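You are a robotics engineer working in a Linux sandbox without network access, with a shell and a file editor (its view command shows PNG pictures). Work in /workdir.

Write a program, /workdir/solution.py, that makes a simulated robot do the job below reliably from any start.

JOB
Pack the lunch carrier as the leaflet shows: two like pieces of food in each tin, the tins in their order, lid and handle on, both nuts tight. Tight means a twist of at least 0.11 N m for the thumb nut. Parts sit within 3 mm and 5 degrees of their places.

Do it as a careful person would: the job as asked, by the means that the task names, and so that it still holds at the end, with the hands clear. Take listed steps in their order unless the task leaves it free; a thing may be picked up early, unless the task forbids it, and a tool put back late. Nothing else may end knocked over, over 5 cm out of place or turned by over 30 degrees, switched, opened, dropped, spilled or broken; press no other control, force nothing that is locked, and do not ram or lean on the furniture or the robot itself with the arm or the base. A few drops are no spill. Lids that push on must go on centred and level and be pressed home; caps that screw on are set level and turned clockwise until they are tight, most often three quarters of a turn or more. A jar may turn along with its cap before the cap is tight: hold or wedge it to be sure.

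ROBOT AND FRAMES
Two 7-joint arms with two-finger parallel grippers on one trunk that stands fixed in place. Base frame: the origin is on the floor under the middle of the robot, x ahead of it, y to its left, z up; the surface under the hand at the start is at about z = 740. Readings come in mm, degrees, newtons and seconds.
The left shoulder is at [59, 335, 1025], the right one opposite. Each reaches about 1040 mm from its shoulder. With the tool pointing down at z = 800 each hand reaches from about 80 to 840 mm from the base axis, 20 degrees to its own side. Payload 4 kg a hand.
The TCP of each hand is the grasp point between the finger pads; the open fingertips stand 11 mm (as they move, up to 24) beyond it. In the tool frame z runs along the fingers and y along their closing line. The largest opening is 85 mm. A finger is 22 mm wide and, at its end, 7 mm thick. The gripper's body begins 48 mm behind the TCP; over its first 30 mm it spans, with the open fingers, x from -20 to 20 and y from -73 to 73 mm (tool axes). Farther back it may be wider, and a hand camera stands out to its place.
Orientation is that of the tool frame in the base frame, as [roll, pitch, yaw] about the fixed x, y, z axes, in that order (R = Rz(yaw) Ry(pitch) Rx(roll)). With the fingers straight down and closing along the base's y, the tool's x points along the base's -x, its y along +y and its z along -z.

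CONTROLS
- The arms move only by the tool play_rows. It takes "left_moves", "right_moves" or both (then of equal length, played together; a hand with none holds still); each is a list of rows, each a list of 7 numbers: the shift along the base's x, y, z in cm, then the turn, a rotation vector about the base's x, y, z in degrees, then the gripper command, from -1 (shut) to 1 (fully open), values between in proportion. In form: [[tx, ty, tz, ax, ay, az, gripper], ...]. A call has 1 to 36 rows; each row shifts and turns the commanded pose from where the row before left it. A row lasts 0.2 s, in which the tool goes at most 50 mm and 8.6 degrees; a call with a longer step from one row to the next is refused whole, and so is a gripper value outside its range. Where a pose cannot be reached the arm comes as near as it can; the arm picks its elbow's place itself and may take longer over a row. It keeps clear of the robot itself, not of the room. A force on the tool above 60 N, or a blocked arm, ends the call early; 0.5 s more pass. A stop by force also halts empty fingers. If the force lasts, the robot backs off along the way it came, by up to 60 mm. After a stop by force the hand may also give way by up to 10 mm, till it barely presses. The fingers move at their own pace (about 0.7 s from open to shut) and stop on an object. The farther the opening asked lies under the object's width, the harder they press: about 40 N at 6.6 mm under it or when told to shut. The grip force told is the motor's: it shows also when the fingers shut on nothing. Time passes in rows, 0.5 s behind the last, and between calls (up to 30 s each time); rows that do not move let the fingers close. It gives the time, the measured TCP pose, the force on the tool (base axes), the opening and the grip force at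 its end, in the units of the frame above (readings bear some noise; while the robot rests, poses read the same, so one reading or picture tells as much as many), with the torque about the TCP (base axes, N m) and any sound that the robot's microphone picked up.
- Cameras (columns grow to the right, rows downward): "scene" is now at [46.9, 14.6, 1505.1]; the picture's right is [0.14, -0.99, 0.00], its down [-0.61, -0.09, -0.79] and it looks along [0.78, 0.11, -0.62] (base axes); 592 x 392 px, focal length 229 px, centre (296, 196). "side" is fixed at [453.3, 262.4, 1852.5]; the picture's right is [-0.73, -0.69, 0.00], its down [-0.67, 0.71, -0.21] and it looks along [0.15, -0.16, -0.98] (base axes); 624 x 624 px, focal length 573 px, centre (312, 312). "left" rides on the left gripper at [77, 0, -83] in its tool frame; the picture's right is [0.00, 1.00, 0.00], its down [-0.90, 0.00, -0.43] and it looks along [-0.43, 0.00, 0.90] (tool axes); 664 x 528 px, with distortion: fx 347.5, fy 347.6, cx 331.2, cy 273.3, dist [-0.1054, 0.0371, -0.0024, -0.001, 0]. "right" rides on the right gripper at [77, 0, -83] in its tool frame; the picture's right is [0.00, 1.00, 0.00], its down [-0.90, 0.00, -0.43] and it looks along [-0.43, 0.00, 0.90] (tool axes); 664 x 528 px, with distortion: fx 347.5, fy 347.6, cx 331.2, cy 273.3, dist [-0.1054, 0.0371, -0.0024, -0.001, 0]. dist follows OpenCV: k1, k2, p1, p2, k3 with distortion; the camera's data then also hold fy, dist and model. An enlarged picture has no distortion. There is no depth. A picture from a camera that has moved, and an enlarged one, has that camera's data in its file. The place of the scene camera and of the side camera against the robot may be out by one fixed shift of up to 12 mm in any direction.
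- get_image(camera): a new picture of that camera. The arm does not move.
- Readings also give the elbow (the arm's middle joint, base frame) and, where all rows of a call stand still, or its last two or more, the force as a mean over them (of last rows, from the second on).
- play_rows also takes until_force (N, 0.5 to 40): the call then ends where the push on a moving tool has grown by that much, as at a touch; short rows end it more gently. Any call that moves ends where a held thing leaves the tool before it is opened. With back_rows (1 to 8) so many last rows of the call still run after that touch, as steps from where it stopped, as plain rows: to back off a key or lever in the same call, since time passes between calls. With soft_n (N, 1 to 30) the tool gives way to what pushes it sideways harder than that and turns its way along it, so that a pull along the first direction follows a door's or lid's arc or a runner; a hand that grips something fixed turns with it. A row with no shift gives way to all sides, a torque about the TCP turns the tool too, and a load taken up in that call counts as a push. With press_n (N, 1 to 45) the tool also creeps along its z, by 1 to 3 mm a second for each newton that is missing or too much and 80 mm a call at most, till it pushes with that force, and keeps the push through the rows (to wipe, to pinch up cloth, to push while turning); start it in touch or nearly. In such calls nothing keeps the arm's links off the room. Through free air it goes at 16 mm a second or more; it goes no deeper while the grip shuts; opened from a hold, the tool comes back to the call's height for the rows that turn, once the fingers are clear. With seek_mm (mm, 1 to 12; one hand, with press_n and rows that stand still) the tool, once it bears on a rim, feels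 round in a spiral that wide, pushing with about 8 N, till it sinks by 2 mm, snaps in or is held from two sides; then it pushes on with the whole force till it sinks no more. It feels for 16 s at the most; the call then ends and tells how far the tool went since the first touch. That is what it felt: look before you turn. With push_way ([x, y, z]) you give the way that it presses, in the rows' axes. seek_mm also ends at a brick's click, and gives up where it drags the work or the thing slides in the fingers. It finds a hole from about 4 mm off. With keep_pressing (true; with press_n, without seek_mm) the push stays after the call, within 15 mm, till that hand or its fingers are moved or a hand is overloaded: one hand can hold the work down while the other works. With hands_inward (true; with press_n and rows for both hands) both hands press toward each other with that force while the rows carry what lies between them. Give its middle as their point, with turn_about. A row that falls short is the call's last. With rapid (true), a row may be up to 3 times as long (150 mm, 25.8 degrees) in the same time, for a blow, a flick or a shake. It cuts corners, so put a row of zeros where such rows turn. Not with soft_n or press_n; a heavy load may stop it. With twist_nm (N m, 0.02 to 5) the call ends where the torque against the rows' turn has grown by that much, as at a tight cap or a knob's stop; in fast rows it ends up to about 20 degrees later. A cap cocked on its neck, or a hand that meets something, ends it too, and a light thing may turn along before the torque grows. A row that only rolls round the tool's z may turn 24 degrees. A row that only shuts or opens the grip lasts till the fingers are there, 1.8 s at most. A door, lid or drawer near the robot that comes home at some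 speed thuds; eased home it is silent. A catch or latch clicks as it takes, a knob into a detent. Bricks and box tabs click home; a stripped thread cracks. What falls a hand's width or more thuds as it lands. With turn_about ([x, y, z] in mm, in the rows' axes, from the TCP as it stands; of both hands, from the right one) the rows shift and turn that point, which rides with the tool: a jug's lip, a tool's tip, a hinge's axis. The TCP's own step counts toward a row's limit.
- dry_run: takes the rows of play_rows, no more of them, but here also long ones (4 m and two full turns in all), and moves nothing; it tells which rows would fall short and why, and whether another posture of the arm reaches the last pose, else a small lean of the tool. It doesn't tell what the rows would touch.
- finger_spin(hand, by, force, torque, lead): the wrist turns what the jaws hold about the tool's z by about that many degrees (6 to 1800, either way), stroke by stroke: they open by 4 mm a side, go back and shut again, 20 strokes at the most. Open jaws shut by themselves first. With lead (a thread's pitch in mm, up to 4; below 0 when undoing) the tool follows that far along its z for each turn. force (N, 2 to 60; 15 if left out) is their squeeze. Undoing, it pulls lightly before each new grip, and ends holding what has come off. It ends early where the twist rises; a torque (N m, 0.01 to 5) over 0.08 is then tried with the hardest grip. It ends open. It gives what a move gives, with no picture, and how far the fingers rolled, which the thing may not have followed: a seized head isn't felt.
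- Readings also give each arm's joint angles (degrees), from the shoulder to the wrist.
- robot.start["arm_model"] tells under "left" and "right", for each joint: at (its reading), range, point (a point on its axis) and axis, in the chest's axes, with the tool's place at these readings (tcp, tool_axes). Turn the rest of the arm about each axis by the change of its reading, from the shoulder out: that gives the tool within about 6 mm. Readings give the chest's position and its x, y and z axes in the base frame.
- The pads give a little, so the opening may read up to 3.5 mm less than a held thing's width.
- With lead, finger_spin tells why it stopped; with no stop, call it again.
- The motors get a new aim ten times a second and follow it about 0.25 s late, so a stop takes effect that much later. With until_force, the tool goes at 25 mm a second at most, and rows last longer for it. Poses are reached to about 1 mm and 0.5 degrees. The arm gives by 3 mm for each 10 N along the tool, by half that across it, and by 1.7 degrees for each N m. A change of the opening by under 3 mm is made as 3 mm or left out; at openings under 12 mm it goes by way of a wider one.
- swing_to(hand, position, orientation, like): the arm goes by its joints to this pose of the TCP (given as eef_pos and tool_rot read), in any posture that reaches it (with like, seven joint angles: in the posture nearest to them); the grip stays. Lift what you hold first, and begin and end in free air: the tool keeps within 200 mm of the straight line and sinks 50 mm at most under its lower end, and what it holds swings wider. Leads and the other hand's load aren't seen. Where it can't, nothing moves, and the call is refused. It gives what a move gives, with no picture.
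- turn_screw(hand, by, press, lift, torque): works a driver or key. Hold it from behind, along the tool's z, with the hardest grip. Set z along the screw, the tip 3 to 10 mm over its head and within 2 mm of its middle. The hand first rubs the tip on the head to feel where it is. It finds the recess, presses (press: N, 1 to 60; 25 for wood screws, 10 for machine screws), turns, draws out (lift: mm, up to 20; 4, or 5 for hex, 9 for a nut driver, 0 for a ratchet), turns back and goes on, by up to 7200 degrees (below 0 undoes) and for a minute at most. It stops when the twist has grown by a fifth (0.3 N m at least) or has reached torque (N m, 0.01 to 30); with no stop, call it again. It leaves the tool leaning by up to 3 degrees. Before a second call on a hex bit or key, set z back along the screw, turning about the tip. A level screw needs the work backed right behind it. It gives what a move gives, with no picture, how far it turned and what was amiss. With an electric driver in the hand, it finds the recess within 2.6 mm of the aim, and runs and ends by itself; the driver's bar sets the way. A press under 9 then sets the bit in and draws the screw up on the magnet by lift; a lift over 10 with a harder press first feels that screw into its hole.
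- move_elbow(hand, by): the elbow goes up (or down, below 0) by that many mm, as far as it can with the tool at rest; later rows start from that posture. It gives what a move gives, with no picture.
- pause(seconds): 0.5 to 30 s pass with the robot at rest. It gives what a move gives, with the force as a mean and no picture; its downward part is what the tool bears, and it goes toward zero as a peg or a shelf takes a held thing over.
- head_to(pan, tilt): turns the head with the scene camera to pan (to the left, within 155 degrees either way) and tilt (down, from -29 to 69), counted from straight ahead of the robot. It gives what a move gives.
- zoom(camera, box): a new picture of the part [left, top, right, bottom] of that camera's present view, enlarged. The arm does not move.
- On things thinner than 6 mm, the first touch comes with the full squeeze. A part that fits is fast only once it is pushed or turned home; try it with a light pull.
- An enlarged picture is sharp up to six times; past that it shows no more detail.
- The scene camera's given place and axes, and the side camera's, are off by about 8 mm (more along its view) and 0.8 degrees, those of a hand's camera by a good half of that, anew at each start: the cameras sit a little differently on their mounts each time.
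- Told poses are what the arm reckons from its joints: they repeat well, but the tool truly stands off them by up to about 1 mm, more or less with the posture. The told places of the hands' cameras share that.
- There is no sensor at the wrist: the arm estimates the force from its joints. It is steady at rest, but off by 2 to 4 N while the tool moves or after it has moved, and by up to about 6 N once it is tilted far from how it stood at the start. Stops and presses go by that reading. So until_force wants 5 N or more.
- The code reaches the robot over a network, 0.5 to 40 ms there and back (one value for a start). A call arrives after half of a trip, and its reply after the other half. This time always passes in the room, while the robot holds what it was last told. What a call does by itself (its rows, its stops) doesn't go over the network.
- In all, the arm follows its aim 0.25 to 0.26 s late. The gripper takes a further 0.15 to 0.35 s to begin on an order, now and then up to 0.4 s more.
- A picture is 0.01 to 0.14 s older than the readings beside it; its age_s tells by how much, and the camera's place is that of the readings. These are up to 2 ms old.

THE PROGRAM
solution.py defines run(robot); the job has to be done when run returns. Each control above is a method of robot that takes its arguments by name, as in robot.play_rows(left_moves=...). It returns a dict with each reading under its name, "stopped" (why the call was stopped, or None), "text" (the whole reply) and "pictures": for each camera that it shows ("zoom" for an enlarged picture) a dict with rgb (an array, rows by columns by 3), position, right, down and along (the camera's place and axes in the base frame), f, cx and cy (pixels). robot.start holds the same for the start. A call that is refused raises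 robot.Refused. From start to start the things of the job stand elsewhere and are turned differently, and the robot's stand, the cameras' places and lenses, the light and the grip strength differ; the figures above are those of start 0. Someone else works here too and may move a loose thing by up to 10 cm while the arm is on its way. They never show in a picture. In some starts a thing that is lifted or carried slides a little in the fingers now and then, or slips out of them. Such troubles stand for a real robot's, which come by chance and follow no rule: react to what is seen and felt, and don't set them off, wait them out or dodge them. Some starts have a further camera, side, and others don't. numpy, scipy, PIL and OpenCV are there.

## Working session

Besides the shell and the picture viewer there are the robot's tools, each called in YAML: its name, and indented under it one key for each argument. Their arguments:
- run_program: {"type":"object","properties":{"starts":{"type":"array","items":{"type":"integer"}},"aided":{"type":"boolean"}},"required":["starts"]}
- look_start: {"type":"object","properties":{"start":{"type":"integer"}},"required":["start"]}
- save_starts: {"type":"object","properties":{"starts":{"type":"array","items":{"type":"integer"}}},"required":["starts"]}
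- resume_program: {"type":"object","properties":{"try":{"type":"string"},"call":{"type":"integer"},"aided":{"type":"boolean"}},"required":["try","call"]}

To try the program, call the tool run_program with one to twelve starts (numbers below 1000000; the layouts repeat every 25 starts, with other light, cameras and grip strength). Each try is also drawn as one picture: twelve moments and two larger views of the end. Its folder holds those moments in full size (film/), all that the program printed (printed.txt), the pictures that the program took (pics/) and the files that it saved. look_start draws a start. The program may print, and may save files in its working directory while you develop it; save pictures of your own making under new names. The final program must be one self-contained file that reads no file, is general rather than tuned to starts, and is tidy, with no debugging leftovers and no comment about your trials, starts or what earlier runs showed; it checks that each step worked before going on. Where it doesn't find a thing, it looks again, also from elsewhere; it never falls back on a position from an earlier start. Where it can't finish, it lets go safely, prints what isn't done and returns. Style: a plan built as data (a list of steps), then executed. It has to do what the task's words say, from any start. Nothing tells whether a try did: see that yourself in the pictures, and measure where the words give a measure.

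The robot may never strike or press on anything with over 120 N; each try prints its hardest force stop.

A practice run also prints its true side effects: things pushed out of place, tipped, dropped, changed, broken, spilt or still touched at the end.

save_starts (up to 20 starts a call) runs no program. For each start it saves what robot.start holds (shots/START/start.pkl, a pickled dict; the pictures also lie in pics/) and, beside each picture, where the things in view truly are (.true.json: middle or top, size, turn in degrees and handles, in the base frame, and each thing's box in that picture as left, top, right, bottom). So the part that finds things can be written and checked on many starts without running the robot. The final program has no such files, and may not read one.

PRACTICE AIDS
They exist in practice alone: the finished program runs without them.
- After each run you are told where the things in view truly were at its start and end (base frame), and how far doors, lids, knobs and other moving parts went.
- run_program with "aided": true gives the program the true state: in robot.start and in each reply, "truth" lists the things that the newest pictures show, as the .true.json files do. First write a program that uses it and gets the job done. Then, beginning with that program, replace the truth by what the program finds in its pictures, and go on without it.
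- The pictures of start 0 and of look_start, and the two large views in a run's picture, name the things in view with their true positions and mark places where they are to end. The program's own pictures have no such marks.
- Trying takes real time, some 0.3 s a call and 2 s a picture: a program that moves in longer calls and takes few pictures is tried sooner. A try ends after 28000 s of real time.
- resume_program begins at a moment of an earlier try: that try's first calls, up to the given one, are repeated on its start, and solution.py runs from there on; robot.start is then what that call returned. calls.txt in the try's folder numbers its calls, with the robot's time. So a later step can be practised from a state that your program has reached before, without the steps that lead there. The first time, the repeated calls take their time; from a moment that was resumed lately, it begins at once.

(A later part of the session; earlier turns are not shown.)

```bash
cd /workdir; ls; ls dev runs; cat dev/base.py
```

```text
dev
pics
runs
shots
solution.py
start0
dev:
ba.py
base.py
cal_0_left_cam.json
cal_0_left_tcp.json
cal_4_left_cam.json
cal_4_left_tcp.json
cal_6_left_cam.json
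cal_6_left_tcp.json
fit_tin.py
jo.py
leaves.png
m1.png
m2.png
m3.png
mont.py
scenes0.png
scenes1.png
scenes2.png
summ.py
summ.txt
t0.png
t1.png
t2.png
t3.png
t4.png
t5.png
t6.png
t7.png
t8.png

runs:
003_start0
004_start0
005_start0
006_start0
007_start0
007_start4
007_start6
008_start0
008_start10
008_start15
008_start23
008_start6
import numpy as np, cv2, pickle, time
from scipy.spatial.transform import Rotation as Rot
np.set_printoptions(precision=2,suppress=True,linewidth=200)
import builtins
LOG=open('log.txt','w')
def print(*a): builtins.print(*a,file=LOG,flush=True)
DOWN=Rot.from_euler('xyz',[180,0,180],degrees=True)
SH={'left':np.array([60,330,1025.]),'right':np.array([60,-330,1025.])}
def rz(a): return Rot.from_euler('z',a,degrees=True)
def ori(yaw,tilt=0.0,az=0.0):
    a=np.radians(az)
    return Rot.from_rotvec(np.radians(tilt)*np.array([np.sin(a),-np.cos(a),0]))*rz(yaw)*DOWN
def split(R):
    z=R.apply([0,0,1]); ax=np.cross([0,0,-1],z); s=np.linalg.norm(ax)
    t=ax/s*np.arctan2(s,-z[2]) if s>1e-9 else np.zeros(3)
    x=(Rot.from_rotvec(-t)*R).apply([-1,0,0])
    return np.degrees(np.arctan2(x[1],x[0])),t
def azim(h,p,R):
    w=np.array(p)-309.5*R.apply([0,0,1])-SH[h]; return np.degrees(np.arctan2(w[1],w[0]))
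def reach(h,p,R): return np.linalg.norm(np.array(p)-309.5*R.apply([0,0,1])-SH[h])
def unit(a): return np.array([np.cos(np.radians(a)),np.sin(np.radians(a)),0])
def tip(g): return 24.3-13.3*(g/85)**2.3
class B:
    def __init__(s, robot, grip=None):
        s.r=robot; s.last=robot.start; s.grip=grip or {'left':1.0,'right':1.0}
        s.cmd={h:s.pose(h) for h in ('left','right')}; s.T={}; s.note(robot.start); s.quiet=False
    def note(s,o):
        if o.get('truth'):
            new={}
            for t in o['truth']: new.setdefault(t['name'],[]).append(t)
            s.T.update(new)
    def pose(s,h):
        return np.array(s.last[h+'_eef_pos'],float), Rot.from_euler('xyz',s.last[h+'_tool_rot'],degrees=True)
    def sync(s,h): s.cmd[h]=s.pose(h)
    def call(s,name,**k):
        o=getattr(s.r,name)(**k)
        if 'left_eef_pos' in o: s.last=o
        s.note(o)
        return o
    def show(s,tag,h,o):
        extra=[l for l in o['text'].split('\n') if not l.startswith(('left','right','time_s','chest','head'))]
        if not s.quiet: print(tag,h[0],'->',o[h+'_eef_pos'],o[h+'_tool_rot'],'F',o.get(h+'_mean force',o[h+'_force']),'T',o[h+'_torque'],'gap',o[h+'_finger_gap'],o[h+'_finger_force'],'J',o[h+'_joint angles'],'t',o['time_s'],o['stopped'] or '',extra or '')
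    def move(s,h,p,R=None,step=40,astep=8,still=0,free=True,**k):
        if R is None: R=s.cmd[h][1]
        p0,R0=s.pose(h) if free else s.cmd[h]; p=np.array(p,float)
        y0,t0=split(R0); y1,t1=split(R)
        j7=s.last[h+'_joint angles'][6]; psi=180-j7 if h=='left' else 180+j7
        a0=azim(h,p0,R0); a1=azim(h,p,R)
        y0=y0+360*np.round((a0+psi-y0)/360); y1=a1+(y1-a1)%360
        if abs((y1-y0+180)%360-180)<15: y1=y0+(y1-y0+180)%360-180
        ang=np.hypot(y1-y0,np.degrees(np.linalg.norm(t1-t0)))
        n=max(1,int(np.ceil(max(np.linalg.norm(p-p0)/step,ang/astep))))
        Rs=[Rot.from_rotvec(t0+(t1-t0)*i/n)*rz(y0+(y1-y0)*i/n)*DOWN for i in range(n+1)]
        rows=[[*map(float,(p-p0)/n/10),*map(float,(Rs[i+1]*Rs[i].inv()).as_rotvec(degrees=True)),s.grip[h]] for i in range(n)]+[[0]*6+[s.grip[h]]]*still
        s.cmd[h]=(p,R)
        for i in range(0,len(rows),36):
            o=s.call('play_rows',**{h+'_moves':rows[i:i+36]},**k)
            if o['stopped']: s.sync(h); break
        s.show(f'move {p} r{reach(h,p,R):.0f} {k or ""}',h,o)
        return o
    def by(s,h,d,**k): return s.move(h,s.cmd[h][0]+d,**k)
    def rows(s,h,rows,**k):
        o=s.call('play_rows',**{h+'_moves':[list(map(float,r)) for r in rows]},**k)
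        s.show(f'rows {len(rows)} {np.array(rows[0])} {k or ""}',h,o)
        return o
    def jaw(s,h,gap):
        s.grip[h]=gap/42.5-1
        return s.rows(h,[[0]*6+[s.grip[h]]]*2)
    def still(s,h,n=3): return s.rows(h,[[0]*6+[s.grip[h]]]*n)
    def truth(s,*names):
        for n in names: print('   TRUE',n,[(t['centre'],t['yaw'],t['tilt'],t['foot_top_z']) for t in s.T.get(n,[])])
    def save(s,name,o,h=None):
        o=dict(o); o['reading']={k:v for k,v in s.last.items() if k not in('pictures','truth')}; o['hand']=h
        pickle.dump(o,open(name+'.pkl','wb'))
        for c,p in o['pictures'].items(): cv2.imwrite(f'{name}.png',p['rgb'][...,::-1])
    def snap(s,h,name):
        o=s.call('get_image',camera=h); s.save(name,o,h); return o
    def zoom(s,h,box,name):
        o=s.call('zoom',camera=h,box=box); s.save(name,o,h); return o
    def lookpose(s,X,dist,R):
        al=R.apply([-0.43,0,0.903]); c=np.array(X,float)-al*dist
        return c-R.apply([77,0,-82]),R
    def zoomat(s,h,X,size,name):
        p,R=s.pose(h); c=p+R.apply([77,0,-82]); d=R.inv().apply(np.array(X,float)-c)
        z=d@[-0.43,0,0.903]; u=331+347*d[1]/z; v=273+347*(d@[-0.903,0,-0.43])/z
        w=max(56,size*347/z/2)
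        return s.zoom(h,[float(max(0,u-w)),float(max(0,v-w*.8)),float(min(664,u+w)),float(min(528,v+w*.8))],name)
    def scene(s,X,size,name,cam='scene'):
        c=s.r.start['pictures'][cam] if cam in s.r.start.get('pictures',{}) else s.call('get_image',camera=cam)['pictures'][cam]
        s.r.start.setdefault('pictures',{})[cam]=c
        d=np.array(X)-c['position']; z=d@c['along']; u=c['cx']+c['f']*d@c['right']/z; v=c['cy']+c['f']*d@c['down']/z; w=max(50,size*c['f']/z/2)
        k=c['rgb'].shape[0]/c['rgb'].shape[1]
        return s.zoom(cam,[float(u-w),float(v-w*k),float(u+w),float(v+w*k)],name)
```

```bash
cd /workdir/dev; cat ba.py; echo ------; cat fit_tin.py; echo ------; cat jo.py; echo -----; cat mont.py; echo ----; cat ../solution.py | tail -60
```

```text
import numpy as np, cv2, pickle, json
from scipy.spatial.transform import Rotation as Rot
from scipy.optimize import least_squares
np.set_printoptions(precision=2,suppress=True,linewidth=200)
A=np.radians(25.5)
MOUNT=np.array([[0,1,0],[-np.cos(A),0,-np.sin(A)],[-np.sin(A),0,np.cos(A)]])
class V:
    def __init__(s,f,src='tcp'):
        o=pickle.load(open(f,'rb')); p=list(o['pictures'].values())[0]; s.p=p; s.name=f
        h=o['hand']; s.rgb=p['rgb']; s.img=cv2.GaussianBlur(p['rgb'].astype(np.float32),(0,0),0.8)
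        s.M=Rot.from_matrix(np.array([p['right'],p['down'],p['along']])).as_matrix()
        s.R=s.M.T@MOUNT
        s.gap=o['reading'][h+'_finger_gap']; s.reading=o['reading']
        s.tcp=np.array(o['reading'][h+'_eef_pos']) if src=='tcp' else p['position']-s.R@[77,0,-82]
    def cam(s,cal):
        return s.tcp+s.R@(np.array([77,0,-82.])+cal[:3]), Rot.from_rotvec(cal[3:6],degrees=True).as_matrix()@s.M
    def proj(s,P,cal):
        c,M=s.cam(cal); q=(P-c)@M.T; x=q[:,0]/q[:,2]; y=q[:,1]/q[:,2]; p=s.p
        if len(cal)>6: r=x*x+y*y; g=1+cal[9]/100*r; x=x*g*(1+cal[6]/100)+cal[7]/347; y=y*g*(1+cal[6]/100+cal[10]/100)+cal[8]/347
        if 'dist' in p:
            k1,k2,p1,p2,k3=p['dist']; r=x*x+y*y; g=1+k1*r+k2*r*r
            x,y=x*g+2*p1*x*y+p2*(r+2*x*x),y*g+p1*(r+2*y*y)+2*p2*x*y
        return np.c_[p['cx']-.5+p['f']*x,p['cy']-.5+p.get('fy',p['f'])*y]
def circle(c,r,n,a0=0,a1=360):
    a=np.radians(np.linspace(a0,a1,n,endpoint=False)+(a1-a0)/n/2); o=np.c_[np.cos(a),np.sin(a),0*a]
    return np.array(c)+r*o,np.c_[-o[:,1],o[:,0],0*a],o
def line(a,b,out,n):
    a=np.array(a,float);b=np.array(b,float);t=(np.arange(n)[:,None]+.5)/n
    return a+(b-a)*t,np.tile((b-a)/np.linalg.norm(b-a),(n,1)),np.tile(np.array(out,float),(n,1))
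def search(v,uv,nrm,rng,pol):
    t=np.arange(-rng-1,rng+1.01,0.5,dtype=np.float32); tn=np.c_[-nrm[:,1],nrm[:,0]]
    prof=0
    for k in(-1,0,1):
        q=(uv+k*tn)[:,None]+t[None,:,None]*nrm[:,None]
        prof=prof+cv2.remap(v.img,q[...,0].astype(np.float32),q[...,1].astype(np.float32),cv2.INTER_LINEAR,borderMode=cv2.BORDER_REPLICATE)/3
    d=prof[:,2:]-prof[:,:-2]; t=t[1:-1]; g=np.linalg.norm(d,axis=2)
    lum=d.sum(2); ch=np.log(prof[...,2]+8)-np.log(prof[...,0]+8); ch=ch[:,2:]-ch[:,:-2]
    ok=np.where(np.abs(pol)[:,None]==1,lum*pol[:,None]>0,np.where(np.abs(pol)[:,None]==2,ch*pol[:,None]>0.01,True))
    pk=(g[:,1:-1]>=g[:,2:])&(g[:,1:-1]>=g[:,:-2])&ok[:,1:-1]
    sc=np.where(pk,np.minimum(g[:,1:-1],25 if rng<6 else 80)*np.exp(-.5*(t[1:-1]/rng/.7)**2),0)
    i=sc.argmax(1)+1; r=np.arange(len(i)); a,b,c=g[r,i-1],g[r,i],g[r,i+1]
    off=t[i]+.25*(a-c)/np.minimum(a-2*b+c,-1e-6)
    H,W=v.img.shape[:2]; ins=(uv[:,0]>3)&(uv[:,0]<W-4)&(uv[:,1]>3)&(uv[:,1]<H-4)
    return off,np.where(ins&(sc.max(1)>0),b,0)
def bundle(views,model,x0,free,ranges=(25,15,8,5,3,3,2,2),minstr=5,show=None,verbose=True):
    """x: dict; model(x,cam_in_obj)->list of (name,(P,T,O),pol,mask)"""
    x=dict(x0)
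    def cal(x): return np.array([x.get('c%d'%i,0) for i in range(11)])
    def world(x,v):
        if x.get('tool'): R,t=v.R,v.tcp
        else: R=Rot.from_euler('xyz',[x.get('rx',0),x.get('ry',0),x['yaw']],degrees=True).as_matrix(); t=np.array([x['x'],x['y'],x['z']])
        c=R.T@(v.cam(cal(x))[0]-t); E=model(x,c,v)
        P,T,O=[np.vstack([e[1][k] for e in E])@R.T for k in range(3)]
        return P+t,T,O,E
    for rng in ranges:
        obs=[]
        for v in views:
            P,T,O,E=world(x,v); uv=v.proj(P,cal(x)); tn=v.proj(P+.1*T,cal(x))-uv; tn/=np.linalg.norm(tn,axis=1)[:,None]
            n=np.c_[tn[:,1],-tn[:,0]]; n*=np.sign(((v.proj(P+.1*O,cal(x))-uv)*n).sum(1))[:,None]
            pol=np.concatenate([np.full(len(e[1][0]),e[2]) for e in E]); m=np.concatenate([np.ones(len(e[1][0]),bool)&e[3] for e in E])
            nm=np.concatenate([[e[0]]*len(e[1][0]) for e in E])
            off,st=search(v,uv,n,rng,pol); k=m&(st>minstr); obs.append((v,k,uv+off[:,None]*n,n,nm,uv,m))
        def res(p):
            y=dict(x); y.update(zip(free,p))
            return np.concatenate([((v.proj(world(y,v)[0][k],cal(y))-q[k])*n[k]).sum(1) for v,k,q,n,_,_,_ in obs])
        s=least_squares(res,[x.get(k,0) for k in free],loss='cauchy',f_scale=max(rng/4,.5),max_nfev=8,diff_step=None)
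        x.update(zip(free,s.x))
    r=s.fun
    if verbose:
        print(' '.join(f'{k}={x[k]:.2f}' for k in free),'| med',np.median(np.abs(r)).round(2),'n',len(r))
        if verbose>1:
            nm=np.concatenate([o[4][o[1]] for o in obs]); print('   ',{str(a):(round(float(np.median(r[nm==a])),2),round(float(np.median(np.abs(r[nm==a]))),2),int((nm==a).sum())) for a in np.unique(nm)})
            i=0;o2=[]
            for o in obs: o2.append(np.median(np.abs(r[i:i+o[1].sum()]))); i+=o[1].sum()
            print('    per view',np.array(o2))
    if show:
        ims=[]
        for v,k,q,n,nm,uv,m in obs:
            im=cv2.resize(v.rgb[...,::-1],None,fx=2,fy=2,interpolation=cv2.INTER_CUBIC)
            for a,kk in zip(uv[m],k[m]): cv2.circle(im,tuple(np.round((a*2+.5)*8).astype(int)),12,(0,255,0) if kk else (0,0,255),-1,cv2.LINE_AA,3)
            cv2.imwrite(f'{show}{len(ims)}.png',im); ims.append(im)
    return x
def truth(start,name):
    import glob
    for f in sorted(glob.glob(f'/workdir/shots/{start}/pics/*.true.json')):
        for t in json.load(open(f))['things']:
            if t['name']==name: return t
------
from ba import *
def tin(x,c,v):
    E=[]
    def hidden(P):
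        k=(40-P[:,2])/(c[2]-P[:,2]); Q=P+(c-P)*k[:,None]; return np.hypot(Q[:,0],Q[:,1])<62.5
    o=circle([0,0,40],x['ro'],90); far=(o[2]*(c-o[0])).sum(1)<0; E.append(('rimo',o,1,far))
    E.append(('rimin',circle([0,0,40],x['ri'],90),-1,~far))
    E.append(('rimif',circle([0,0,x['zi']],x['ri'],90),-1,far))
    if x.get('ears'):
      o=circle([0,0,x['zb']],x['rb'],60); E.append(('bot',o,0,(o[2]*(c-o[0])).sum(1)>40))
      o=circle([0,0,x['zf']],x['rf'],60); k=(40-x['zf'])/(c[2]-x['zf']); Q=o[0]+(c-o[0])*k; E.append(('floor',o,0,np.hypot(Q[:,0],Q[:,1])<54))
      for s in(1,-1):
        o=circle([s*x['ex'],0,x['ez']],x['er'],24,-110+90-90*s,110+90-90*s); E.append(('ear',o,0,~hidden(o[0])))
        o=circle([s*x['ex'],0,x['ez']],x['hr'],12); E.append(('hole',o,0,~hidden(o[0])))
        o=line([-50,s*x['dy'],x['dz']],[50,s*x['dy'],x['dz']],[0,s,0],20); E.append(('div',o,-1,True))
    return E
if __name__=='__main__':
  for st in(0,4,6):
    t=truth(st,'green tin'); print(st,t['centre'],t['yaw'])
    for src in('tcp','cam'):
        vs=[V(f'../runs/007_start{st}/tin{i}.pkl',src) for i in range(9)]
        x=dict(x=t['centre'][0],y=t['centre'][1],z=740,yaw=t['yaw'],ro=60.1,ri=57,zi=38,ex=75,ez=32,er=9.5,hr=4.1,dy=1.5,dz=33,zb=0,rb=60,zf=3,rf=57)
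        C=['c%d'%i for i in range(6)]
        x=bundle(vs,tin,x,['c0','c1','c2'],ranges=(40,30,20,12),verbose=0)
        x=bundle(vs,tin,x,['x','y','z']+C,ranges=(12,8,5,3),verbose=0)
        x['ears']=1
        x=bundle(vs,tin,x,['x','y','z','yaw','ro','zi','ri','ex','ez','er','hr','dy','dz','zb','rb','zf']+C,ranges=(8,5,3,3,2),verbose=2 if src=='tcp' else 1,show='t',minstr=3)
        json.dump({k:float(v) for k,v in x.items()},open(f'cal_{st}_left_{src}.json','w'))
------
from fit_tin import *
def fk(m,q):
    R=np.eye(3); t=np.zeros(3); ax=[]; pt=[]
    for a,p,q0,qi in zip(m['axis'],m['point'],m['at'],q):
        a=np.array(a)/np.linalg.norm(a); p=np.array(p); ax.append(R@a); pt.append(R@p+t)
        r=Rot.from_rotvec(a*(qi-q0),degrees=True).as_matrix(); t=R@(p-r@p)+t; R=R@r
    return R@np.array(m['tcp'])+t,np.array(ax),np.array(pt)
if __name__=='__main__':
  for st in (4,0,6):
    S=pickle.load(open(f'../shots/{st}/start.pkl','rb')); m=S['arm_model']['left']
    vs=[V(f'../runs/007_start{st}/tin{i}.pkl') for i in range(9)]
    x=json.load(open(f'cal_{st}_left_tcp.json')); x.update(ro=60,ri=57.1,zi=38,ex=75,ez=32,dz=33,zb=0.5,zf=4,rx=0,ry=0)
    cal=np.array([x['c%d'%i] for i in range(6)]); D=[]
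    for v in vs:
        y=bundle([v],tin,x,['x','y','z','yaw','rx','ry'],ranges=(10,5,3,2),verbose=0,minstr=3)
        c,M=v.cam(cal); Ro=Rot.from_euler('xyz',[y['rx'],y['ry'],y['yaw']],degrees=True).as_matrix()
        p,ax,pt=fk(m,v.reading['left_joint angles'])
        D.append((M@(np.array([y['x'],y['y'],y['z']])+Ro@[0,0,36]-c),M@Ro,v,ax,np.cross(ax,p-pt)))
        print('   fk-told',p+S['chest position']-v.tcp) if v is vs[0] or v is vs[5] else 0
    def res(z,w):
        out=[]
        for q,Rc,v,ax,J in D:
            dq=np.radians(z[10:17]); dR=Rot.from_rotvec(dq@ax).as_matrix()
            c,M=v.cam(z[4:10]); c=v.tcp+dq@J+dR@(c-v.tcp); M=M@dR.T
            out+=[*(c+M.T@q-z[:3]),*(1.5*Rot.from_matrix(M.T@Rc@Rot.from_euler('z',-z[3],degrees=True).as_matrix()).as_rotvec(degrees=True))]
        return np.r_[out,w*z[10:17]]
    for w in(100,0.3):
        s=least_squares(res,np.r_[x['x'],x['y'],776,x['yaw'],cal,np.zeros(7)],args=(w,))
        print(st,w,s.x,'rms',np.sqrt((s.fun[:-7].reshape(-1,6)**2).mean(0)))
-----
import sys, cv2, numpy as np, os
out=sys.argv[1]; cols=int(sys.argv[2]); fs=sys.argv[3:]
W,H=(664,528) if cols<=3 else (int(1992/cols),int(1992/cols*528/664))
ims=[]
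for f in fs:
    rot=f.endswith('@'); f=f.rstrip('@')
    im=cv2.imread(f)
    if rot: im=im[::-1,::-1]
    k=min(W/im.shape[1],H/im.shape[0]); im=cv2.resize(im,None,fx=k,fy=k,interpolation=cv2.INTER_AREA)
    c=np.zeros((H,W,3),np.uint8); c[:im.shape[0],:im.shape[1]]=im[:H,:W]
    cv2.putText(c,os.path.basename(f)[:-4],(4,16),0,0.55,(0,255,255),2); ims.append(c)
while len(ims)%cols: ims.append(np.zeros((H,W,3),np.uint8))
cv2.imwrite(out,np.vstack([np.hstack(ims[i:i+cols]) for i in range(0,len(ims),cols)]))
----
        if abs((y1-y0+180)%360-180)<15: y1=y0+(y1-y0+180)%360-180
        ang=np.hypot(y1-y0,np.degrees(np.linalg.norm(t1-t0)))
        n=max(1,int(np.ceil(max(np.linalg.norm(p-p0)/step,ang/astep))))
        Rs=[Rot.from_rotvec(t0+(t1-t0)*i/n)*rz(y0+(y1-y0)*i/n)*DOWN for i in range(n+1)]
        rows=[[*map(float,(p-p0)/n/10),*map(float,(Rs[i+1]*Rs[i].inv()).as_rotvec(degrees=True)),s.grip[h]] for i in range(n)]+[[0]*6+[s.grip[h]]]*still
        s.cmd[h]=(p,R)
        for i in range(0,len(rows),36):
            o=s.call('play_rows',**{h+'_moves':rows[i:i+36]},**k)
            if o['stopped']: s.sync(h); break
        s.show(f'move {p} r{reach(h,p,R):.0f} {k or ""}',h,o)
        return o
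    def by(s,h,d,**k): return s.move(h,s.cmd[h][0]+d,**k)
    def rows(s,h,rows,**k):
        o=s.call('play_rows',**{h+'_moves':[list(map(float,r)) for r in rows]},**k)
        s.show(f'rows {len(rows)} {np.array(rows[0])} {k or ""}',h,o)
        return o
    def jaw(s,h,gap):
        s.grip[h]=gap/42.5-1
        return s.rows(h,[[0]*6+[s.grip[h]]]*2)
    def still(s,h,n=3): return s.rows(h,[[0]*6+[s.grip[h]]]*n)
    def truth(s,*names):
        for n in names: print('   TRUE',n,[(t['centre'],t['yaw'],t['tilt'],t['foot_top_z']) for t in s.T.get(n,[])])
    def save(s,name,o,h=None):
        o=dict(o); o['reading']={k:v for k,v in s.last.items() if k not in('pictures','truth')}; o['hand']=h
        pickle.dump(o,open(name+'.pkl','wb'))
        for c,p in o['pictures'].items(): cv2.imwrite(f'{name}.png',p['rgb'][...,::-1])
    def snap(s,h,name):
        o=s.call('get_image',camera=h); s.save(name,o,h); return o
    def zoom(s,h,box,name):
        o=s.call('zoom',camera=h,box=box); s.save(name,o,h); return o
    def lookpose(s,X,dist,R):
        al=R.apply([-0.43,0,0.903]); c=np.array(X,float)-al*dist
        return c-R.apply([77,0,-82]),R
    def zoomat(s,h,X,size,name):
        p,R=s.pose(h); c=p+R.apply([77,0,-82]); d=R.inv().apply(np.array(X,float)-c)
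        z=d@[-0.43,0,0.903]; u=331+347*d[1]/z; v=273+347*(d@[-0.903,0,-0.43])/z
        w=max(56,size*347/z/2)
        return s.zoom(h,[float(max(0,u-w)),float(max(0,v-w*.8)),float(min(664,u+w)),float(min(528,v+w*.8))],name)
    def scene(s,X,size,name,cam='scene'):
        c=s.r.start['pictures'][cam] if cam in s.r.start.get('pictures',{}) else s.call('get_image',camera=cam)['pictures'][cam]
        s.r.start.setdefault('pictures',{})[cam]=c
        d=np.array(X)-c['position']; z=d@c['along']; u=c['cx']+c['f']*d@c['right']/z; v=c['cy']+c['f']*d@c['down']/z; w=max(50,size*c['f']/z/2)
        k=c['rgb'].shape[0]/c['rgb'].shape[1]
        return s.zoom(cam,[float(u-w),float(v-w*k),float(u+w),float(v+w*k)],name)

def run(robot):
    b=B(robot)
    for h,y in(('left',330),('right',-200)):
        p=[520,y,1000]
        o=b.call('swing_to',hand=h,position=p,orientation=[180,0,0],like=[0,25,0,85,0,70,0]); b.sync(h); b.show('swing',h,o)
        b.move(h,[640,y,980],ori(180,35,0))
        for g in (0,85):
            b.jaw(h,g)
            b.zoom(h,[60,200,604,528],f'fingz_{h}_{g}')
        b.snap(h,f'fing_{h}_85')
        if h=='left':
            G=np.array(b.T['green tin'][0]['centre'])
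            for i,(yaw,t,az,d) in enumerate([(180,25,0,200),(180,0,0,220),(100,0,0,220),(45,0,0,220),(60,20,60,240),(180,25,0,320),(260,0,0,220),(315,0,0,220),(290,20,-70,240)]):
                b.move(h,*b.lookpose(G,d,ori(yaw,t,az)),still=2); b.zoomat(h,G,210,f'tin{i}')
            b.move(h,[450,450,1050],ori(180))
```

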